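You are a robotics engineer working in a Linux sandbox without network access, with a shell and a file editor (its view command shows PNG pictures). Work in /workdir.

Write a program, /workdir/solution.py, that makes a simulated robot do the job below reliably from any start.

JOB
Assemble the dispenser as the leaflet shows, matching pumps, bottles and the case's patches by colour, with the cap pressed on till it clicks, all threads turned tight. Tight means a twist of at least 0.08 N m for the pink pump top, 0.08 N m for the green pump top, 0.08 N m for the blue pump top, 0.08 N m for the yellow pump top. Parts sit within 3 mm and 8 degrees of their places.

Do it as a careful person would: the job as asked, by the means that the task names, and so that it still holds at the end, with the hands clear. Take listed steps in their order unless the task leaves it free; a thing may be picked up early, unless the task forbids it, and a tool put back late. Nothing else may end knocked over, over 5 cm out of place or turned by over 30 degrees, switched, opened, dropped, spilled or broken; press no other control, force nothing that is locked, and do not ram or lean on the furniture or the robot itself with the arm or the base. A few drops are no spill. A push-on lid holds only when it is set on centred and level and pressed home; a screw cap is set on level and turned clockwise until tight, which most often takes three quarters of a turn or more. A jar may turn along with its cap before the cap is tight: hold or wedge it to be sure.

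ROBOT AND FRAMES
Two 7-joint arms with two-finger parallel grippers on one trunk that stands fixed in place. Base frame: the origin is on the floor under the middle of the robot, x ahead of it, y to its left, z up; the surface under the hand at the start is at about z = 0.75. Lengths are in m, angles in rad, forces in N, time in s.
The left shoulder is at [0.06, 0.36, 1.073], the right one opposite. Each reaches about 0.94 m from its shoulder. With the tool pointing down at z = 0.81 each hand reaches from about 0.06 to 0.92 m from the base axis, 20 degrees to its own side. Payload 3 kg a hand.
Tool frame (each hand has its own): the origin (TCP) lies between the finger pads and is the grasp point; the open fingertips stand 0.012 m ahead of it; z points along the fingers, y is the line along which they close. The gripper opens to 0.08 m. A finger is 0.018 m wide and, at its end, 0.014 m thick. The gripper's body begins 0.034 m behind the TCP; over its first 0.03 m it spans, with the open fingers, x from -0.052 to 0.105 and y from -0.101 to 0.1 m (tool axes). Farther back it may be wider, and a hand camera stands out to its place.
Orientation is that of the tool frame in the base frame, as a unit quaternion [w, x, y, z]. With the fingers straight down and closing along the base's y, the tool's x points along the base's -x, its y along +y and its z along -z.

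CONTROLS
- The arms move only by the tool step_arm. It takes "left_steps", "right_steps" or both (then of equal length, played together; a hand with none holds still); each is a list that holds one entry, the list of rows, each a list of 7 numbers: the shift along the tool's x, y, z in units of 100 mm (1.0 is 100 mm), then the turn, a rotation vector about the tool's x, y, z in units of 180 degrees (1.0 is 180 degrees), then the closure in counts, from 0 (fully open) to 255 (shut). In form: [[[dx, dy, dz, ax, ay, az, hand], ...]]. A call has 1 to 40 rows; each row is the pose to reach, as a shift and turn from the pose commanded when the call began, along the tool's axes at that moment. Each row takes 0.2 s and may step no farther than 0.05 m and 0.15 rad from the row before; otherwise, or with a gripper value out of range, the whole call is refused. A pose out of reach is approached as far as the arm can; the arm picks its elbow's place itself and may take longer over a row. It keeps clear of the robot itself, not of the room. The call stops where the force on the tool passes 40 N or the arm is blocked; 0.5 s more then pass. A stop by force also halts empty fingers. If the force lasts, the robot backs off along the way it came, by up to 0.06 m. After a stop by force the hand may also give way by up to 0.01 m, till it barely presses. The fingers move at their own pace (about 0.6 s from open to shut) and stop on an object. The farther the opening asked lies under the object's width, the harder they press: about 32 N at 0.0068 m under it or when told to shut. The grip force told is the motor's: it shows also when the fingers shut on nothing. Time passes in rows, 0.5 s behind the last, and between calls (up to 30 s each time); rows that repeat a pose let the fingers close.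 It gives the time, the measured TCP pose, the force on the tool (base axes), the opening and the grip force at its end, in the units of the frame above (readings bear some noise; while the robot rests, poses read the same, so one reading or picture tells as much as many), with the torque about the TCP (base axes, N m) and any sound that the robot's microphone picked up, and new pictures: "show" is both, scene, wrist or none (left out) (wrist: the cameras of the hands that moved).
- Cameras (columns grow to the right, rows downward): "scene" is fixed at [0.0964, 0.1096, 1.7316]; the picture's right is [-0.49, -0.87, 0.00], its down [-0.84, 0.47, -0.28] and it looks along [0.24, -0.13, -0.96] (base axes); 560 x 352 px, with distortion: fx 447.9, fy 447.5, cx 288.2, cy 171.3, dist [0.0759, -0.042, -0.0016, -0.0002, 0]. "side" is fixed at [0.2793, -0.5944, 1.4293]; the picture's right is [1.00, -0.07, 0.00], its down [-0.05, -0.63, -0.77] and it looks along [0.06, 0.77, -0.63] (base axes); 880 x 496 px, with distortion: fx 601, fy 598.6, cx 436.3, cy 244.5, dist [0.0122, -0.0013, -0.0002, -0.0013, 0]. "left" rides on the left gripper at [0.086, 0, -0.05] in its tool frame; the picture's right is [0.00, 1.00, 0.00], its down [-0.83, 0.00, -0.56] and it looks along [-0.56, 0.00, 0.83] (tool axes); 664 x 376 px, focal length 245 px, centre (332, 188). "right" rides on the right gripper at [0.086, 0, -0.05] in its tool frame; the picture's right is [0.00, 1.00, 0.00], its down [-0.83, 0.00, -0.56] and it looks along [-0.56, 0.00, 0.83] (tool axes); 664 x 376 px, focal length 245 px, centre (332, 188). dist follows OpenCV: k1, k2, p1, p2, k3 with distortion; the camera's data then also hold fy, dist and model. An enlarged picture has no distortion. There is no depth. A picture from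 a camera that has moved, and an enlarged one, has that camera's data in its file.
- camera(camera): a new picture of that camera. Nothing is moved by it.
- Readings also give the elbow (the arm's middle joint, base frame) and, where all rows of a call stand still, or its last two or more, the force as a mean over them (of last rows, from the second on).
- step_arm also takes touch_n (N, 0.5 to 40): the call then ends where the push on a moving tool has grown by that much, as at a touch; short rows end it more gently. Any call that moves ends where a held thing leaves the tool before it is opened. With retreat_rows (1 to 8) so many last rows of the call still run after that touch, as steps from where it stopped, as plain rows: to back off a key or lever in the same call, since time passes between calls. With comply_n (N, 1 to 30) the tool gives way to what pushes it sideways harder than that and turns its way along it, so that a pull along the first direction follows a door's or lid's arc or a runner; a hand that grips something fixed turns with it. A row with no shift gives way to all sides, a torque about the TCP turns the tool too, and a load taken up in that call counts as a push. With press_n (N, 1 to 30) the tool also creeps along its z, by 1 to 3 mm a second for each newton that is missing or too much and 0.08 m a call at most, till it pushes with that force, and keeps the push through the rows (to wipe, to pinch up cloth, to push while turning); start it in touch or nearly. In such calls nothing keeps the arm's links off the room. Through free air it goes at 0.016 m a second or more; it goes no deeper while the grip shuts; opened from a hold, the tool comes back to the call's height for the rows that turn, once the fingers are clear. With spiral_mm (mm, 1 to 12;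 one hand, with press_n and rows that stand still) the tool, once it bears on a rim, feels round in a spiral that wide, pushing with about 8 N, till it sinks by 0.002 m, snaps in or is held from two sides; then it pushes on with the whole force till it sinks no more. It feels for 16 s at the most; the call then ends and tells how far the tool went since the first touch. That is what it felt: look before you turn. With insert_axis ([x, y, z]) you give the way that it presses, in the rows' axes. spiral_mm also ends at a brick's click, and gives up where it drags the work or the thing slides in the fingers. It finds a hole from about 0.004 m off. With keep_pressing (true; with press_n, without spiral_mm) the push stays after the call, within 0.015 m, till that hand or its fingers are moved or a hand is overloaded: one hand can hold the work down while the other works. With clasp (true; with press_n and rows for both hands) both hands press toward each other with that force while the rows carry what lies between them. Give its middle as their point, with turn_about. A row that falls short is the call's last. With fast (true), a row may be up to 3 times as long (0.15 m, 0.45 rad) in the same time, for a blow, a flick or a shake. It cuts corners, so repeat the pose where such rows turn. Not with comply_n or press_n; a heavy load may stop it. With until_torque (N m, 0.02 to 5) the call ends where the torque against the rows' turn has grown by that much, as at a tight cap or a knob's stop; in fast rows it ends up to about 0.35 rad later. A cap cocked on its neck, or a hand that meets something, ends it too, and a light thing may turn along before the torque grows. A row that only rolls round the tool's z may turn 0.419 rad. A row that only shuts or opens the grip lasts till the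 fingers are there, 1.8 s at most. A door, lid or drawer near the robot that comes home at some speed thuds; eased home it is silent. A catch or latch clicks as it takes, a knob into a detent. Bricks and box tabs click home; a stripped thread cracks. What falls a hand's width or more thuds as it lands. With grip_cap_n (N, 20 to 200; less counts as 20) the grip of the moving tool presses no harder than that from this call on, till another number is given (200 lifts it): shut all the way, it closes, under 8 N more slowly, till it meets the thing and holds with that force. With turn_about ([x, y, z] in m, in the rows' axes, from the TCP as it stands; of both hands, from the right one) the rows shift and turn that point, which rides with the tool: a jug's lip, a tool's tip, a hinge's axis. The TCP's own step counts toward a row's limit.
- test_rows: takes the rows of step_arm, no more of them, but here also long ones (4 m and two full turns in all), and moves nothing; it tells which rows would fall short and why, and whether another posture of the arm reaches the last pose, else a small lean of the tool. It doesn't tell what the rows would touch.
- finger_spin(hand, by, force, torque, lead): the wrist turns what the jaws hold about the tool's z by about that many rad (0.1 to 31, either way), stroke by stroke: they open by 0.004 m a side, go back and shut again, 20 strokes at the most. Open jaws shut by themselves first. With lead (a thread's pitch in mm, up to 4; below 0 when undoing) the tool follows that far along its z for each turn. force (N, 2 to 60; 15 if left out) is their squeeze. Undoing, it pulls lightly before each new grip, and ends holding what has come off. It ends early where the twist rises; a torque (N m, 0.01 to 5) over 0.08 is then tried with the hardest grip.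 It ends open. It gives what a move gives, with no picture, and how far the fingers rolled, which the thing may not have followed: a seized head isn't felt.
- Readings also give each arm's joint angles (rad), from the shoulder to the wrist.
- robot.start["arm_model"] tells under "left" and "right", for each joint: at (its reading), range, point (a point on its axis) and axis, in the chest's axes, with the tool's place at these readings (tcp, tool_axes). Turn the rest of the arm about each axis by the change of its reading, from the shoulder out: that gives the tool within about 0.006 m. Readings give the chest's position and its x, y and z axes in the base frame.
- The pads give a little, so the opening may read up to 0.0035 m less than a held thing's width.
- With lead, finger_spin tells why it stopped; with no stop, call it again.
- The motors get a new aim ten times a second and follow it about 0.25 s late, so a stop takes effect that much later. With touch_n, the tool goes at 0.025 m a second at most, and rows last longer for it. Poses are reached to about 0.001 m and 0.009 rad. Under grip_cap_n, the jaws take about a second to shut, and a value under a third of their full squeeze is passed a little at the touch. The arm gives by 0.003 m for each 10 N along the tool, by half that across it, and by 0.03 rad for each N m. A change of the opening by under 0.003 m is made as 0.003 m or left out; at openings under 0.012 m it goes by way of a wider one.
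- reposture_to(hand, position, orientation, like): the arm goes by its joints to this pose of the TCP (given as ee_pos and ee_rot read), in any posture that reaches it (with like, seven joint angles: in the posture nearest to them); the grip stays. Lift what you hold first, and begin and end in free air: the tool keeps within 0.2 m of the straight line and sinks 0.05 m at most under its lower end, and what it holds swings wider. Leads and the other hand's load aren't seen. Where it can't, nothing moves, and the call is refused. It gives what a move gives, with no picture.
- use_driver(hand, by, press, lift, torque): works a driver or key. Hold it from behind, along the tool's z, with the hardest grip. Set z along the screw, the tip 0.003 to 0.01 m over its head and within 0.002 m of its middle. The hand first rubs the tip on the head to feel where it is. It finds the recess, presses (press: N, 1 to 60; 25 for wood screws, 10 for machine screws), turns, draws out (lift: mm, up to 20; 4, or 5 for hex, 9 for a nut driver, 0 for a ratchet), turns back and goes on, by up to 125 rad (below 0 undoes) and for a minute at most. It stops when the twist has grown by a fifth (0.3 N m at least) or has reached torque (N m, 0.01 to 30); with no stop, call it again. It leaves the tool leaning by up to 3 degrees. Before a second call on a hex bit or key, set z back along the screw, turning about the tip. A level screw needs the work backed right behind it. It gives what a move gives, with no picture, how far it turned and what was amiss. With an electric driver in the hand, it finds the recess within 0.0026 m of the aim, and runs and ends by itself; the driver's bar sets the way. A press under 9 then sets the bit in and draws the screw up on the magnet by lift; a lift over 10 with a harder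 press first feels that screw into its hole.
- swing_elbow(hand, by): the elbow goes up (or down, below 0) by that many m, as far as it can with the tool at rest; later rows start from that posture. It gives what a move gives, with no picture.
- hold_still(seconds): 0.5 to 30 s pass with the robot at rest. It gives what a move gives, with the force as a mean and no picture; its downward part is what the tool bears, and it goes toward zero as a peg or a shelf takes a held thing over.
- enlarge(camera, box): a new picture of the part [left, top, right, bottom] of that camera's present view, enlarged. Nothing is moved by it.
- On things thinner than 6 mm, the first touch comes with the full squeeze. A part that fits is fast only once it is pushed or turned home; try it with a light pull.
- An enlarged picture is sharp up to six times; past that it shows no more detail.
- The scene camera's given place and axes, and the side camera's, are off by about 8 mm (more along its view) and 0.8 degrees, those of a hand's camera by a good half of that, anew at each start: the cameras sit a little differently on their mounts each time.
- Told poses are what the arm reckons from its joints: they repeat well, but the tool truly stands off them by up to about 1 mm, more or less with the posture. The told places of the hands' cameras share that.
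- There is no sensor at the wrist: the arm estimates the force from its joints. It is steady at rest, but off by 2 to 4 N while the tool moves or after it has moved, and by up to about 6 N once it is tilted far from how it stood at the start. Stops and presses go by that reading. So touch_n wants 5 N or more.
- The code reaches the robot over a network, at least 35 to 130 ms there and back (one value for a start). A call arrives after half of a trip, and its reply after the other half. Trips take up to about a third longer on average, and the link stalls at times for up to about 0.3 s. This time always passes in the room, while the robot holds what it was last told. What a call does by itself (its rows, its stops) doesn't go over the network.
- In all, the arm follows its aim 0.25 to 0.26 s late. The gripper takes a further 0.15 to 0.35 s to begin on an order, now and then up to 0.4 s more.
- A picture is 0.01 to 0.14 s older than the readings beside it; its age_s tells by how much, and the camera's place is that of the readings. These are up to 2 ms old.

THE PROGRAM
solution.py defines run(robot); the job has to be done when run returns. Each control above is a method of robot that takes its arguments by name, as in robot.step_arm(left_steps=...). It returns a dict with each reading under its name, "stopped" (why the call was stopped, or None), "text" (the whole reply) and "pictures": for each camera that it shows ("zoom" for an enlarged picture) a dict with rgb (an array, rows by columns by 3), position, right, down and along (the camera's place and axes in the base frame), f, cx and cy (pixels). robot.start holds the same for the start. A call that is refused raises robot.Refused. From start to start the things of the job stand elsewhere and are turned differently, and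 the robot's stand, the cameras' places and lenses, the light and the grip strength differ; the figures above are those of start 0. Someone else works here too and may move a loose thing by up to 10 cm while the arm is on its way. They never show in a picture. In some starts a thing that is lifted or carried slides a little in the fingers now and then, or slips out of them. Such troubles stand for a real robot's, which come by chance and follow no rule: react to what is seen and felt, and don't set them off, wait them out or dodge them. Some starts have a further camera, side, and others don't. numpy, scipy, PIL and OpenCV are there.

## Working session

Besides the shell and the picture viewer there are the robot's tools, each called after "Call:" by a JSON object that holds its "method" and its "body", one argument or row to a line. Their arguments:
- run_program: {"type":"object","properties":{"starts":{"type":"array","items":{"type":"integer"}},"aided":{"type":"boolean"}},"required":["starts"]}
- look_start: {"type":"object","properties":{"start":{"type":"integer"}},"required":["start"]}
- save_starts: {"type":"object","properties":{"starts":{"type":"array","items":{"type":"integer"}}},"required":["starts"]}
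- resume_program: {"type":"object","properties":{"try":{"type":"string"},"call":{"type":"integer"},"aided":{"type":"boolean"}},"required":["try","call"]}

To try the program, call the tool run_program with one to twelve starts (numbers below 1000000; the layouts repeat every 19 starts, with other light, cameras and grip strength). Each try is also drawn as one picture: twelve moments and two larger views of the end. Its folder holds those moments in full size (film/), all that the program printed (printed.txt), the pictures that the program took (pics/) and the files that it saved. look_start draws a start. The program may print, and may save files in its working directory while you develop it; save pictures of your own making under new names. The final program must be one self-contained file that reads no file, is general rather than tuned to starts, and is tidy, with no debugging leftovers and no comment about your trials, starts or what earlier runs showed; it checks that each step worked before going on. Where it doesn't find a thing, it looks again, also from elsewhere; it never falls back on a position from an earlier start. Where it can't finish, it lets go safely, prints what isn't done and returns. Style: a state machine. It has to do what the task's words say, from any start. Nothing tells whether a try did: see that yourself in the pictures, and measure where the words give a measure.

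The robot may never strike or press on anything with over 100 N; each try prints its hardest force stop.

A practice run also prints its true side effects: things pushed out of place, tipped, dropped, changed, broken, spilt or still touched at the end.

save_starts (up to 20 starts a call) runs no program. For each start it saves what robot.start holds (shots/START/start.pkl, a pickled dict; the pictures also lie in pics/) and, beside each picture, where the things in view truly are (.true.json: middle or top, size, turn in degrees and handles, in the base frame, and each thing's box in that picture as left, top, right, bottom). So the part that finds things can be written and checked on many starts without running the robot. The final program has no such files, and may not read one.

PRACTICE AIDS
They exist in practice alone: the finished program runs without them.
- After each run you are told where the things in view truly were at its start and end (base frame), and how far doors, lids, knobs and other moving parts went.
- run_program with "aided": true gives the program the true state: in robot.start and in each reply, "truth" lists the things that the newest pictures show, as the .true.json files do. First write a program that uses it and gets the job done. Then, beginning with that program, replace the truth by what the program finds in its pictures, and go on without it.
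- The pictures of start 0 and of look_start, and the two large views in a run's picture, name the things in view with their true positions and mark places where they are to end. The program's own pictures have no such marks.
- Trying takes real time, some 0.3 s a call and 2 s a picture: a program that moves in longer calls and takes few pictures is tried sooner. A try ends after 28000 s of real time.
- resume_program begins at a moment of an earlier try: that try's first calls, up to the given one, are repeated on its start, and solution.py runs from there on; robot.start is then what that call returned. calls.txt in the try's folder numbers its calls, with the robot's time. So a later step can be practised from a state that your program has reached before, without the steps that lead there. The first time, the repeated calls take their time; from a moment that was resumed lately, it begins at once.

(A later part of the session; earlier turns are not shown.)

```bash
cd /workdir; ls; ls dev; cat dev/s1.py
```

```text
cal009.pkl
dev
m.py
m0.npy
o1.txt
o2.txt
pics
runs
shots
solution.py
start0
t1.py
t2.py
t3.py
t4.py
t5.py
v1.png
v2.png
v3.png
e1.py
e2.py
e3.py
e4.py
e5.py
e6.py
e7.py
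e8.py
e9.py
geo.py
ld.py
mk.sh
p0.py
s1.py
s2.py
s3.py
s4.py
truth.py
vz.py
xlib.py
"""Assemble the four-bottle pump dispenser.

For each colour, in the leaflet's order, the pump is screwed into its bottle while a
socket of the board holds the bottle, and the bottle is lowered into the case's cell
behind the patches of that colour.  The cap is pressed on last.

The things are found with the hand cameras, by fitting their known shapes to the
pictures.  The job itself is the state machine `Job` at the end of the file.
"""
import functools
import itertools
from collections import Counter, namedtuple

import cv2
import numpy as np
from scipy.optimize import least_squares
from scipy.spatial import ConvexHull
from scipy.spatial.transform import Rotation

MM = 0.001
DEG = np.pi / 180
X, Y, Z = np.eye(3)
TABLE = 0.75
COLOURS = ("yellow", "blue", "pink", "green")       # in the leaflet's order


# ---------------------------------------------------------------------------- geometry

def turn(vector):
    return Rotation.from_rotvec(vector).as_matrix()


def turn_vector(matrix):
    return Rotation.from_matrix(matrix).as_rotvec()


def unit(vector):
    return vector / np.maximum(np.linalg.norm(vector, axis=-1, keepdims=True), 1e-12)


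def wrap(angle, period=2 * np.pi):
    return (angle + period / 2) % period - period / 2


def heading(vector):
    return np.arctan2(vector[1], vector[0])


def ramp(value, low, high):
    return np.clip((value - low) / (high - low), 0, 1)


class Pose:
    """A place and an orientation."""

    def __init__(self, pos=(0, 0, 0), rot=None):
        self.pos = np.array(pos, float)
        self.rot = np.eye(3) if rot is None else rot

    def __matmul__(self, other):
        return Pose(self.apply(other.pos), self.rot @ other.rot)

    def inverse(self):
        return Pose(-self.pos @ self.rot, self.rot.T)

    def apply(self, points):
        return np.asarray(points) @ self.rot.T + self.pos

    def shifted(self, shift):
        return Pose(self.pos + shift, self.rot)

    def turned(self, vector, about):
        rot = turn(vector)
        return Pose(about + rot @ (self.pos - about), rot @ self.rot)

    @property
    def axis(self):
        return self.rot[:, 2]

    @property
    def tilt(self):
        return np.arccos(np.clip(self.rot[2, 2], -1, 1))

    @property
    def yaw(self):
        return np.arctan2(self.rot[1, 0] - self.rot[0, 1], self.rot[0, 0] + self.rot[1, 1])


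def upright(pos, yaw=0.0):
    return Pose(pos, turn(Z * yaw))


def lying(direction):
    """The orientation of a thing that lies flat with its top toward that heading."""
    return turn(Z * direction) @ turn(Y * 90 * DEG)


def pointing_down(yaw=0.0, pitch=0.0):
    """A tool orientation.  At yaw 0 the camera is on the -x side; pitch raises it."""
    return turn(Z * yaw) @ np.diag([-1.0, 1.0, -1.0]) @ turn(Y * pitch)


# ------------------------------------------------------------------------------ shapes
# Sizes are given in mm.  The z of each shape is its long axis, and its front faces -x.

def ring(radius, z):
    angles = np.arange(24) * 15 * DEG
    return np.c_[radius * np.cos(angles), radius * np.sin(angles), np.full(24, z)] * MM


def square(half, z, corner):
    """A square with rounded corners."""
    points = []
    for k, (i, j) in enumerate([(1, 1), (-1, 1), (-1, -1), (1, -1)]):
        for angle in (90 * k + np.array([0, 45, 90])) * DEG:
            points.append([i * (half - corner) + corner * np.cos(angle),
                           j * (half - corner) + corner * np.sin(angle), z])
    return np.array(points) * MM


def block(xs, ys, zs):
    return np.array(list(itertools.product(xs, ys, zs))) * MM


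def rectangle(xs, ys, zs):
    """Corners in their order round a rectangle; one of the three holds a single value."""
    return block(xs, ys, zs)[[0, 1, 3, 2]]


class Solid:
    """A convex piece of a thing.  Its outline is looked for in the given material."""

    def __init__(self, material, *point_sets):
        self.material = material
        self.points = np.vstack(point_sets)
        self.planes = np.unique(ConvexHull(self.points).equations.round(7), axis=0)

    def hides(self, eye, points, reach=1.0):
        """Which sight lines from the eye pass through this piece before `reach` of their length."""
        start = self.planes[:, :3] @ eye + self.planes[:, 3]
        rate = (points - eye) @ self.planes[:, :3].T + 1e-12
        crossing = -start / rate
        enters = np.where(rate < 0, crossing, 0).max(axis=1)
        leaves = np.where(rate > 0, crossing, reach).min(axis=1)
        return enters < np.minimum(leaves, reach)


class Mark:
    """A closed line on a face.  Inside it there is more (sign 1) or less (-1) of the material."""

    def __init__(self, material, points, normal=Z, sign=1):
        self.material, self.points, self.normal, self.sign = material, points, normal, sign


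class Shape:
    """Solids and marks to fit, and spots (material, weight, points, normal) to search by."""

    def __init__(self, solids, marks=(), spots=()):
        self.solids, self.marks, self.spots = list(solids), list(marks), list(spots)
        self.points = np.vstack([solid.points for solid in self.solids])
        self.middle = (self.points.min(axis=0) + self.points.max(axis=0)) / 2
        self.radius = np.linalg.norm(self.points - self.middle, axis=1).max()


BOTTLE_HALF = 11.4 * MM
BOTTLE_HEIGHT = 89 * MM
PUMP_LOOSE = 82 * MM            # collar's lower edge over the bottle's foot, just set on
PUMP_TIGHT = 78 * MM            # the same, screwed home
PUMP_TUBE = 70 * MM             # from the collar's lower edge to the tube's end
COLLAR_RADIUS = 9.7 * MM
THREAD_PITCH = 2.5 * MM
THREAD_TURN = 541 * DEG         # from setting on to tight
CASE_RIM = 60 * MM
CASE_DIVIDER = 56 * MM
CASE_FLOOR = 2 * MM
CELL_OFFSET = 12.7 * MM
CELLS = {"yellow": (1, 1), "blue": (1, -1), "pink": (-1, 1), "green": (-1, -1)}
CAP_HEIGHT = 69 * MM
CAP_SEAT = 50 * MM              # cap's lower edge over the case's foot when it is home
BOARD_TOP = 12 * MM
SOCKET_TOP = 26 * MM
SOCKETS = [np.array([40, y, 12]) * MM for y in (-81, -27, 27, 81)]
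RACK_TOP = 88 * MM


def bottle_solids(colour):
    return [Solid(colour, square(8.3, 0, 1.2), square(11.4, 2.8, 1.2), square(11.4, 73.6, 1.2),
                  square(10.5, 76.3, 1.2), ring(7.5, 80.3)),
            Solid(colour, ring(7.5, 78), ring(7.5, 89))]


def pump_solids(colour, z=0):
    return [Solid(colour, ring(9.1, z), ring(9.7, z + 0.6), ring(9.7, z + 13.6), ring(8.7, z + 14.6)),
            Solid(None, ring(3.5, z + 14), ring(3.5, z + 21)),
            Solid(colour, ring(7.1, z + 20.7), ring(7.1, z + 32), ring(6, z + 33.1))]


def nozzle_block(z=0):
    return block((-10.3, -6), (-2.2, 2.2), (z + 26.5, z + 31))


def bottle_shape(colour):
    return Shape(bottle_solids(colour), [Mark("light", ring(5.4, 89), sign=-1)],
                 [(colour, 1, block([0], [0], range(8, 89, 13)), None),
                  (colour, 1, block((-7, 7), (-7, 7), (20, 45, 70)), None),
                  (colour, -0.4, block((-20, 20), (-20, 20), (20, 45, 70)), None),
                  (colour, -1, block([0], [0], (-14, 104)), None)])


def pump_shape(colour):
    tube = [Solid("plain", ring(4.3, 0), ring(4.3, -10), ring(1.6, -16)),
            Solid("plain", ring(1.6, -15), ring(1.6, -70))]
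    return Shape(pump_solids(colour) + tube, [],
                 [(colour, 2, block([0], [0], (4, 10, 24, 30)), None),
                  (colour, 1, block((-5, 5), (-5, 5), [8]), None),
                  (colour, -0.5, block((-15, 15), (-15, 15), (8, 26)), None),
                  (colour, -1, block([0], [0], (-25, 48)), None)])


def dispenser_shape(colour):
    """A bottle with its pump on."""
    return Shape(bottle_solids(colour)[:1] + pump_solids(colour, PUMP_TIGHT / MM), [],
                 [(colour, 1, block([0], [0], (8, 22, 36, 50, 64, 76, 86, 105)), None),
                  (colour, 1, block((-7, 7), (-7, 7), (20, 45, 70)), None),
                  (colour, -0.4, block((-20, 20), (-20, 20), (20, 50, 90)), None),
                  (colour, -1, block([0], [0], (-14, 126)), None)])


def case_shape():
    marks = [Mark("light", square(26.6, 60, 5)), Mark("light", square(25, 60, 4), sign=-1),
             Mark("light", rectangle((-21, 21), (-0.9, 0.9), [56])),
             Mark("light", rectangle((-0.9, 0.9), (-21, 21), [56]))]
    spots = []
    for colour, (i, j) in CELLS.items():
        for normal, order in ((i * X, [0, 1, 2]), (j * Y, [1, 0, 2])):
            out, side = (i, j) if order[0] == 0 else (j, i)
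            patch = rectangle([29.2 * out], (3.6 * side, 19.4 * side), (12.8, 44.4))
            marks.append(Mark(colour, patch[:, order], normal))
            inside = block([29.2 * out], (8 * side, 15 * side), (19, 29, 39))
            around = block([29.2 * out], [11.6 * side], (5, 53))
            spots += [(colour, 1, inside[:, order], normal), (colour, -1, around[:, order], normal)]
    return Shape([Solid(None, square(28.6, 0, 6), square(28.6, 50, 6)),
                  Solid(None, square(26.1, 50, 5), square(26.1, 55.5, 5))], marks, spots)


def cap_shape():
    return Shape([Solid("plain", square(28.9, 0, 4.5), square(28.9, 69, 4.5))],
                 [Mark("plain", square(28.9, 69, 4.5))])


def board_shape():
    solids = [Solid("wood", block((-80, 80), (-110, 110), (0, 12)))]
    marks = []
    for socket in SOCKETS:
        middle = socket * [1, 1, 0]
        solids.append(Solid(None, square(15.3, 12, 4) + middle, square(15.3, 25.7, 4) + middle))
        marks += [Mark("plain", square(15.5, 26, 4) + middle),
                  Mark("light", square(12.6, 25.8, 2) + middle, sign=-1)]
    around = np.vstack([block((-92, 92), (-90, -30, 30, 90), [6]),
                        block((-60, 0, 60), (-122, 122), [6])])
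    return Shape(solids, marks, [("wood", 1, block((-70, -25, 25, 70), range(-100, 101, 50), [12]), None),
                                 ("wood", -1, around, None)])


def rack_shape():
    around = np.vstack([block((-64, 64), (-90, -30, 30, 90), [5]), block((-30, 30), (-130, 130), [5]),
                        block([0], (-130, 130), [88])])
    return Shape([Solid("wood", block((-50, 50), (-115, 115), (0, 10))),
                  Solid("wood", block((-20, 20), (-108, 108), (82, 88))),
                  Solid("wood", block((-20, 20), (-108, -102), (10, 82))),
                  Solid("wood", block((-20, 20), (102, 108), (10, 82)))], [],
                 [("wood", 1, block((-40, 40), range(-105, 106, 70), [10]), None),
                  ("wood", 1, block((-12, 12), (-100, -54, 0, 54, 100), [88]), None),
                  ("wood", -1, around, None)])


def finger_blocks(opening):
    """The fingers at that opening, in the tool frame."""
    pieces = [((-9, 9), (0, 14), (-9, 11)), ((-10, 10), (6, 20), (-18, -9)),
              ((-11, 11), (12, 27), (-36, -18))]
    return [block(xs, side * (np.array(ys) + opening / 2 / MM), zs)
            for side in (-1, 1) for xs, ys, zs in pieces]


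def surface_points(corners, spacing):
    """Points all over the faces of a block."""
    low, high = corners.min(axis=0), corners.max(axis=0)
    counts = np.ceil((high - low) / spacing).astype(int) + 1
    points = np.array(list(itertools.product(*map(np.linspace, low, high, counts))))
    return points[((points == low) | (points == high)).any(axis=1)]


@functools.lru_cache(maxsize=None)
def finger_points(opening):
    return np.vstack([surface_points(corners, 4 * MM) for corners in finger_blocks(opening)])


HAND_POINTS = np.vstack([surface_points(block(xs, ys, zs), spacing * MM) for xs, ys, zs, spacing in [
    ((-24, 24), (-101, 101), (-60, -35), 10), ((-32, 32), (-104, 104), (-110, -60), 20),
    ((-52, -20), (-30, 30), (-85, -45), 12), ((66, 105), (-20, 20), (-75, -34), 10),
    ((20, 90), (-20, 20), (-110, -60), 20), ((-55, 55), (-55, 55), (-270, -110), 30)]])


class Thing:
    """A thing on the table.  Its pose is None while it is not known."""

    def __init__(self, name, shape, least_quality=0.5):
        self.name, self.shape, self.least_quality = name, shape, least_quality
        self.host, self.place = None, None

    def put(self, place, host=None):
        """Note its place: in the base frame, or in a host that it goes along with."""
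        self.host, self.place = host, place

    @property
    def pose(self):
        if self.host is None:
            return self.place
        return None if self.host.pose is None else self.host.pose @ self.place

    @property
    def middle(self):
        return self.pose.apply(self.shape.middle)

    @property
    def points(self):
        return self.pose.apply(self.shape.points)

    @property
    def stands(self):
        return self.pose.tilt < 25 * DEG
```

```bash
cd /workdir; cat dev/s2.py
```

```text
# ------------------------------------------------------------------------------ vision

CAMERA = Pose([0.0862, 0, -0.0507], Rotation.from_matrix(np.array(
    [[0, 1, 0], [-0.8267, 0, -0.5626], [-0.5626, 0, 0.8267]]).T).as_matrix())
PICTURE_SIZE = np.array([664, 376])
FOCAL = 245.2


class Lens:
    """What is learnt about a hand camera: how it sits on its mount, and its colour cast."""

    def __init__(self):
        self.error = Pose()
        self.cast = None
        self.calibrated = False


class View:
    """One picture of a hand camera."""

    def __init__(self, picture, lens, opening):
        self.rgb, self.focal, self.lens, self.opening = picture["rgb"], picture["f"], lens, opening
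        self.centre = np.array([picture["cx"], picture["cy"]]) - 0.5
        self.size = np.array(self.rgb.shape[1::-1])
        axes = np.c_[picture["right"], picture["down"], picture["along"]]
        self.told = Pose(picture["position"], Rotation.from_matrix(axes).as_matrix())
        self.tool = self.told @ CAMERA.inverse()
        self.maps = {}
        logs = np.log(cv2.GaussianBlur(self.rgb.astype(np.float32), (0, 0), 0.7) + 4)
        light = logs.mean(axis=2)
        if lens.cast is None:
            tint = logs - light[..., None]
            greys = (light > np.percentile(light, 55)) & (np.abs(tint).max(axis=2) < 0.2)
            lens.cast = np.median(tint[greys], axis=0) if greys.any() else np.zeros(3, np.float32)
        red, green, blue = np.moveaxis(logs - lens.cast, 2, 0)
        self.maps["plain"] = np.dstack([light, (red - green) * 0.707, (red + green - 2 * blue) * 0.408])

    @property
    def camera(self):
        return self.told @ self.lens.error

    def project(self, points):
        camera = self.camera
        local = (points - camera.pos) @ camera.rot
        return local[..., :2] / np.maximum(local[..., 2:], MM) * self.focal + self.centre

    def rays(self, pixels):
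        flat = (pixels - self.centre) / self.focal
        return np.concatenate([flat, np.ones_like(flat[..., :1])], axis=-1) @ self.camera.rot.T

    def map(self, material):
        """How much each pixel looks like the material, from 0 to 1."""
        if material not in self.maps:
            self.maps[material] = self.make_map(material).astype(np.float32)
        return self.maps[material]

    def make_map(self, material):
        light, reddish, yellowish = np.moveaxis(self.maps["plain"], 2, 0)
        hue, strength = np.arctan2(yellowish, reddish), np.hypot(reddish, yellowish)

        def near(degrees, width):
            return ramp(np.abs(wrap(hue - degrees * DEG)) / DEG, width + 12, width)

        if material == "light":
            return light
        if material == "open":
            return self.without(np.ones_like(light), map(self.tool.apply, finger_blocks(self.opening)))
        if material == "yellow":
            return ramp(yellowish - 2.6 * reddish, 0.08, 0.36) * near(85, 18)
        if material == "wood":
            bright = ramp(light - np.percentile(light, 70), -1.3, -0.9)
            return ramp(strength, 0.1, 0.32) * near(66, 10) * bright * (1 - self.map("yellow"))
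        if material == "pink":
            return ramp(strength, 0.06, 0.24) * near(3, 22) * ramp(strength, 0.95, 0.7)
        if material == "green":
            return ramp(strength, 0.07, 0.24) * near(160, 25)
        return ramp(strength, 0.06, 0.26) * near(243, 25)

    def without(self, image, point_sets):
        """The image with the outlines of these convex point sets blanked, and a little more."""
        image = image.copy()
        for points in point_sets:
            hull = cv2.convexHull(self.project(points).round().astype(np.int32))
            margin = 1.5 * MM * self.focal / np.linalg.norm(points[0] - self.told.pos)
            cv2.fillConvexPoly(image, hull, 0)
            cv2.polylines(image, [hull], True, 0, int(2 * margin) + 1)
        return image

    def read(self, image, pixels):
        """The image's values at these pixels; 0 outside of the picture."""
        column = np.clip(pixels[..., 0] + 0.5, -1, self.size[0]).astype(int)
        row = np.clip(pixels[..., 1] + 0.5, -1, self.size[1]).astype(int)
        inside = (pixels.min(axis=-1) >= 0) & (column < self.size[0]) & (row < self.size[1])
        return image[row * inside, column * inside] * inside


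def matched_features(views):
    """Rows of two view numbers and one feature's ray in each of those cameras' axes."""
    sift = cv2.SIFT_create(1500, contrastThreshold=0.02, enable_precise_upscale=True)
    features = []
    for view in views:
        keys, codes = sift.detectAndCompute(cv2.cvtColor(view.rgb, cv2.COLOR_RGB2GRAY), None)
        features.append(([(np.array(key.pt) - view.centre) / view.focal for key in keys], codes))
    rows = []
    for i, j in itertools.combinations(range(len(views)), 2):
        (first, first_codes), (second, second_codes) = features[i], features[j]
        if np.linalg.norm(views[i].told.pos - views[j].told.pos) < 0.02 or min(len(first), len(second)) < 2:
            continue
        for best, other in cv2.BFMatcher().knnMatch(first_codes, second_codes, k=2):
            if best.distance < 0.75 * other.distance:
                rows.append((i, j, *first[best.queryIdx], 1, *second[best.trainIdx], 1))
    return np.array(rows).reshape(-1, 8)


def calibrate(lens, views):
    """Find how the camera sits on its mount, so that matched features' rays meet.

    Returns the points where they meet."""
    rows = matched_features(views)
    first, second = rows[:, :2].T.astype(int)
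    told_pos, told_rot = np.array([v.told.pos for v in views]), np.array([v.told.rot for v in views])
    focals = np.array([view.focal for view in views])

    def rays(error):
        pos, rot = told_pos + told_rot @ error[:3], told_rot @ turn(error[3:])
        return (pos, rot, np.einsum("nij,nj->ni", rot[first], rows[:, 2:5]),
                np.einsum("nij,nj->ni", rot[second], rows[:, 5:8]))

    def misses(error):
        pos, rot, a, b = rays(error)
        base = pos[second] - pos[first]
        across_a, across_b = np.cross(base, a), np.cross(base, b)
        in_b = np.einsum("nij,ni->nj", rot[second], across_a)[:, :2] / focals[second, None]
        in_a = np.einsum("nij,ni->nj", rot[first], across_b)[:, :2] / focals[first, None]
        return (across_a * b).sum(axis=1) / np.sqrt((in_a ** 2).sum(axis=1) + (in_b ** 2).sum(axis=1))

    if len(rows) < 100:
        return np.zeros((0, 3))
    error = np.zeros(6)
    for scale in (4, 1, 0.3):
        error = least_squares(misses, error, loss="cauchy", f_scale=scale, x_scale=MM).x
    good = np.abs(misses(error)) < 1
    if good.sum() >= 100:
        lens.error, lens.calibrated = Pose(error[:3], turn(error[3:])), True
    pos, _, a, b = rays(error)
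    across = np.cross(a, b)
    depth = (np.cross(pos[second] - pos[first], b) * across).sum(axis=1) / (across ** 2).sum(axis=1)
    good &= (depth > 0.05) & (np.linalg.norm(across, axis=1) > 0.15)
    return (pos[first] + a * depth[:, None])[good]


class Leaflet:
    """The leaning leaflet, as an obstacle.  Its pose is that of the middle of its lower edge."""

    SLOPE, HALF_WIDTH, DEPTH = np.tan(60 * DEG), 0.21, 0.155

    def __init__(self, pose, half_width):
        self.pose, self.half_width = pose, half_width

    @classmethod
    def among(cls, points):
        """The leaning plane on which most of these points lie, or None."""
        points = points[(points[:, 2] > TABLE + 0.02) & (points[:, 2] < TABLE + 0.3)]
        best = (0, None, None)
        for yaw in np.arange(-30, 30, 0.5) * DEG:
            foot = points[:, :2] @ [np.cos(yaw), np.sin(yaw)] - (points[:, 2] - TABLE) / cls.SLOPE
            on_plane = np.abs(foot - foot[::5, None]) < 2 * MM
            if on_plane.size and on_plane.sum(axis=1).max() > best[0]:
                chosen = on_plane[on_plane.sum(axis=1).argmax()]
                best = (chosen.sum(), upright(Z * TABLE, yaw) @ Pose(X * np.median(foot[chosen])), chosen)
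        count, pose, chosen = best
        if count < 30:
            return None
        along = np.sort(pose.inverse().apply(points[chosen])[:, 1])
        within = np.searchsorted(along, along + 2 * cls.HALF_WIDTH - 0.01)
        first = (within - np.arange(len(along))).argmax()
        low, high = along[first], along[within[first] - 1]
        unseen = 2 * cls.HALF_WIDTH - (high - low)
        return cls(pose @ Pose(Y * (low + high) / 2), (high - low) / 2 + min(unseen, 0.03) + 5 * MM)

    def height(self, points):
        """Its height over the table above these points."""
        back, along = np.moveaxis(self.pose.inverse().apply(points)[..., :2], -1, 0)
        covered = (np.abs(along) < self.half_width) & (back > 0) & (back < self.DEPTH + 0.05)
        return covered * (np.minimum(back, self.DEPTH) * self.SLOPE + 2 * MM)


def spot_scores(shape, places, rotations, views, maps):
    """How well the shape's spots match the pictures' colours at each of these poses, up to 1."""
    gained, possible = np.zeros((2, len(places)))
    for view, view_maps in zip(views, maps):
        for material, weight, points, normal in shape.spots:
            world = places[:, None] + points @ rotations.swapaxes(1, 2)
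            pixels = view.project(world)
            seen = view.read(view.map("open"), pixels)
            if normal is not None:
                facing = (unit(view.camera.pos - world[:, 0]) * (rotations @ normal)).sum(axis=1)
                seen = seen * np.clip(facing, 0, 0.5)[:, None] * 2
            gained += weight * (view.read(view_maps[material], pixels) * seen).sum(axis=1)
            possible += max(weight, 0) * seen.sum(axis=1)
    return gained / np.maximum(possible, 0.4 * possible.max() + 1e-9)


def distinct(scores, middles, axes, distance, count):
    """The numbers of the best scores, leaving out those that are much the same as a better one."""
    best = []
    for index in np.argsort(-scores)[:3000]:
        near = np.linalg.norm(middles[best] - middles[index], axis=1) < distance
        if not (near & (axes[best] @ axes[index] > 0.5)).any():
            best.append(index)
        if len(best) == count:
            break
    return best


def search(shape, rests, views, allowed, explained=(), count=3):
    """The likeliest poses of a shape anywhere in the views, with their scores.

    rests: the ways in which it may rest, as (height, orientation).  The pixels of the
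    things already explained don't count."""
    rng = np.random.default_rng(0)
    solids = [thing.pose.apply(solid.points) for thing in explained for solid in thing.shape.solids]
    materials = sorted({spot[0] for spot in shape.spots})
    maps = [{m: view.without(view.map(m), solids) for m in materials} for view in views]
    heights, turns = np.array([rest[0] for rest in rests]), np.array([rest[1] for rest in rests])
    anchors = [(spot[0], spot[2].mean(axis=0)) for spot in shape.spots if spot[1] > 0]
    places, kinds = [np.zeros((0, 3))], [np.zeros(0, int)]
    for (view, view_maps), (material, anchor) in itertools.product(zip(views, maps), anchors):
        pixels = np.argwhere(view_maps[material] > 0.6)[:, ::-1]
        if len(pixels):
            draws = min(20 * len(pixels), 16000 // (len(views) * len(anchors)))
            rays, kind = view.rays(rng.choice(pixels, draws)), rng.integers(len(rests), size=draws)
            offsets = turns[kind] @ anchor
            depth = (heights[kind] + offsets[:, 2] - view.camera.pos[2]) / np.minimum(rays[:, 2], -0.05)
            places.append(view.camera.pos + rays * depth[:, None] - offsets)
            kinds.append(kind)
    places, kinds = np.vstack(places), np.concatenate(kinds)
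    places[:, 2], rotations = heights[kinds], turns[kinds]
    for spread in (1, 0.5, 0.25, None):
        middles = places + rotations @ shape.middle
        keep = allowed(middles)
        places, rotations, middles = places[keep], rotations[keep], middles[keep]
        if not len(places):
            return []
        scores = spot_scores(shape, places, rotations, views, maps)
        best = distinct(scores, middles, rotations[:, :, 2], 0.4 * shape.radius, 12 if spread else count)
        if spread is None:
            return [(scores[i], Pose(places[i], rotations[i])) for i in best]
        noise = rng.normal(size=(len(best), 80, 3)) * spread
        noise[:, 0] = 0
        noise, best = noise.reshape(-1, 3), np.repeat(best, 80)
        rotations = turn(noise[:, 2:] * Z * 8 * DEG) @ rotations[best]
        places = middles[best] + noise * [1, 1, 0] * 0.1 * shape.radius - rotations @ shape.middle


def outline_scores(shape, places, rotations, views, explained):
    """How well a box's edges match edges in the pictures at each of these poses."""
    half, height = shape.points[:, 0].max(), shape.points[:, 2].max()
    one_side = [([half, along * half, z], Y) for along, z in
                ((-0.6, height), (0, height), (0.6, height), (-0.4, 0), (0.4, 0))]
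    one_side += [([0.96 * half, 0.96 * half, share * height], Z) for share in (0.3, 0.7)]
    points, tangents = np.vstack([np.array(one_side) @ turn(Z * k * 90 * DEG) for k in range(4)]).swapaxes(0, 1)
    solids = [thing.pose.apply(solid.points) for thing in explained for solid in thing.shape.solids]
    gained, possible = np.zeros((2, len(places)))
    for view in views:
        plain = cv2.GaussianBlur(view.map("plain"), (0, 0), 0.8)
        right, down = (cv2.Sobel(plain, -1, *order) / 2 for order in ((1, 0), (0, 1)))
        slopes = [np.linalg.norm(right * np.sin(a) - down * np.cos(a), axis=2) for a in np.arange(8) * np.pi / 8]
        slack = np.ones([2 * int(3 * MM * view.focal / (view.told.pos[2] - TABLE)) + 1] * 2)
        edges = [ramp(cv2.GaussianBlur(slopes[k] - 1.5 * slopes[k - 4], (0, 0), 1.2), 0, 0.05) for k in range(8)]
        edges = np.array([cv2.dilate(view.without(edge, solids), slack) for edge in edges])
        for chunk in np.array_split(np.arange(len(places)), len(places) // 4000 + 1):
            world = places[chunk, None] + points @ rotations[chunk].swapaxes(1, 2)
            pixels = view.project(world)
            along = view.project(world + tangents * MM @ rotations[chunk].swapaxes(1, 2)) - pixels
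            kind = np.rint(np.arctan2(along[..., 1], along[..., 0]) * 8 / np.pi).astype(int) % 8
            column, row = np.moveaxis(np.clip(pixels + 0.5, 0, view.size - 1).astype(int), 2, 0)
            seen = view.read(view.map("open"), pixels)
            gained[chunk] += (edges[kind, row, column] * seen).sum(axis=1)
            possible[chunk] += seen.sum(axis=1)
    return gained / np.maximum(possible, 0.5 * possible.max() + 1e-9)


def along_loop(points, eye, spacing):
    """Points along a closed line, evenly spaced as the eye sees it, and its direction at each."""
    sides = np.roll(points, -1, axis=0) - points
    lengths = np.linalg.norm(np.cross(sides, unit(points + sides / 2 - eye)), axis=1)
    ends = np.cumsum(lengths)
    walked = np.arange(spacing / 2, ends[-1], spacing)
    side = np.searchsorted(ends, walked)
    shares = 1 - (ends[side] - walked) / lengths[side]
    return points[side] + sides[side] * shares[:, None], unit(sides[side])


def visible_edges(shape, pose, view, others):
    """For each material: points on the shape's edges that show in the view, and the
    directions in the picture in which the material ends there."""
    eye = pose.inverse().apply(view.camera.pos)
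    loops = []
    for solid in shape.solids:
        if solid.material:
            pixels = view.project(pose.apply(solid.points)).astype(np.float32)
            loops.append((solid, solid.points[cv2.convexHull(pixels, returnPoints=False)[:, 0]], 1))
    loops += [(mark, mark.points, mark.sign) for mark in shape.marks
              if unit(eye - mark.points[0]) @ mark.normal > 0.2]
    spacing = np.clip(shape.radius / 35, 1.5 * MM, 4 * MM)
    edges = {}
    for owner, loop, sign in loops:
        points, directions = along_loop(loop, eye, spacing)
        keep = np.ones(len(points), bool)
        for solid in shape.solids:
            if solid is not owner:
                merges = isinstance(owner, Solid) and solid.material == owner.material
                keep &= ~solid.hides(eye, points, 9 if merges else 0.995)
        area = cv2.contourArea(view.project(pose.apply(loop)).astype(np.float32), True)
        edges.setdefault(owner.material, []).append(
            np.c_[points, directions * sign * np.sign(area)][keep])
    for material, rows in edges.items():
        rows = np.vstack(rows)
        points = pose.apply(rows[:, :3])
        pixels = view.project(points)
        keep = (view.read(view.map("open"), pixels) > 0) & ((pixels > 4) & (pixels < view.size - 5)).all(axis=1)
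        for thing in others:
            local = thing.pose.inverse()
            for solid in thing.shape.solids:
                keep &= ~solid.hides(local.apply(view.camera.pos), local.apply(points), 0.99)
        if keep.any():
            tangents = unit(view.project(points + rows[:, 3:] @ pose.rot.T * 0.1 * MM) - pixels)[keep]
            yield material, points[keep], pixels[keep], np.c_[tangents[:, 1], -tangents[:, 0]]


PROFILE = np.arange(-23, 24)


def edge_peaks(view, material, pixels, normals, steps):
    """Along each normal: how strong an edge there is at each step, and exactly where."""
    line = pixels[:, None] + normals[:, None] * (steps[:, None] * PROFILE)[..., None]
    lines = [(line + aside * normals[:, None, ::-1] * [1, -1]).astype(np.float32)
             for aside in (-2.4, -0.8, 0.8, 2.4)]

    def fall(name, gap):
        values = np.mean([cv2.remap(view.map(name), line, None, cv2.INTER_LINEAR,
                                    borderMode=cv2.BORDER_REPLICATE) for line in lines], axis=0)
        return values[:, :-2 * gap] - values[:, 2 * gap:]

    contrast = fall("light", 2) if material == "light" else np.linalg.norm(fall("plain", 2), axis=2)
    before, here, after = contrast[:, :-2], contrast[:, 1:-1], contrast[:, 2:]
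    if material == "plain":
        strength = ramp(here, 0.02, 0.12)
    elif material == "light":
        strength = ramp(here, 0.03, 0.25)
    else:
        strength = ramp(fall(material, 3), 0.05, 0.4)
    offset = np.clip((before - after) / (2 * (before - 2 * here + after) - 1e-9), -0.5, 0.5)
    return strength * ((here >= before) & (here > after)), PROFILE[3:-3] + offset


def fit(shape, guess, views, spread, others=(), pivot=None, axes=None):
    """Move a shape from the guessed pose till its edges lie on those in the views.

    spread: how far the guess may be off, in mm and degrees, along and about the axes
    through the pivot.  Returns the pose and the share of its edges that were found."""
    rng = np.random.default_rng(0)
    spread = np.array(spread, float) * ([MM] * 3 + [DEG] * 3)
    pivot = guess.pos if pivot is None else pivot
    axes = np.eye(3) if axes is None else axes

    def posed(change):
        shift, rotation = (change * spread).reshape(2, 3) @ axes.T
        return guess.turned(rotation, pivot).shifted(shift)

    reach = max(spread[:3].max(), spread[3:].max() * shape.radius, 2 * MM)
    change, quality = np.zeros(6), 0.0
    for stage, blur in enumerate(np.geomspace(reach / 2.5, 0.5 * MM, 4)):
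        pose, pieces = posed(change), []
        nudges = [posed(change + 1e-3 * one) @ pose.inverse() for one in np.eye(6)]
        for view in views:
            for material, points, pixels, normals in visible_edges(shape, pose, view, others):
                scale = view.focal / ((points - view.camera.pos) @ view.camera.axis)
                steps = np.maximum(0.7, blur * scale / 2)
                slopes = np.stack([((view.project(nudge.apply(points)) - pixels) * normals).sum(axis=1)
                                   for nudge in nudges], axis=1) * 1e3 / steps[:, None]
                trust = steps ** 2 / (0.6 ** 2 + (0.25 * MM * scale) ** 2) / 10
                pieces.append((slopes, trust, *edge_peaks(view, material, pixels, normals, steps)))
        if sum(len(piece[1]) for piece in pieces) < 15:
            return guess, 0.0
        slopes, trust, strength, where = (np.concatenate(column) for column in zip(*pieces))
        step = np.zeros(6)
        if stage < 2:
            table = (strength[:, None] * np.exp(-(PROFILE[:, None] - where[:, None]) ** 2 / 8)).max(axis=2)
            trials = np.vstack([np.zeros(6), rng.normal(size=(1500, 6)) * (1.2, 0.45)[stage]])
            some = rng.permutation(len(slopes))[:500]
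            lands = np.clip(np.rint(trials @ slopes[some].T), PROFILE[0], PROFILE[-1]).astype(int)
            scores = table[some, lands - PROFILE[0]].mean(axis=1) - 0.004 * ((change + trials) ** 2).sum(axis=1)
            step = trials[scores.argmax()]
        for _ in range(6):
            pull = strength * np.exp(-(where - (slopes @ step)[:, None]) ** 2 / 8)
            target = (pull * where).sum(axis=1) / (pull.sum(axis=1) + 1e-9)
            weighted = slopes.T * (pull.max(axis=1) * trust)
            step = np.linalg.solve(weighted @ slopes + np.eye(6), weighted @ target - change)
        change, quality = change + step, pull.max(axis=1).mean()
    return posed(change), quality
```

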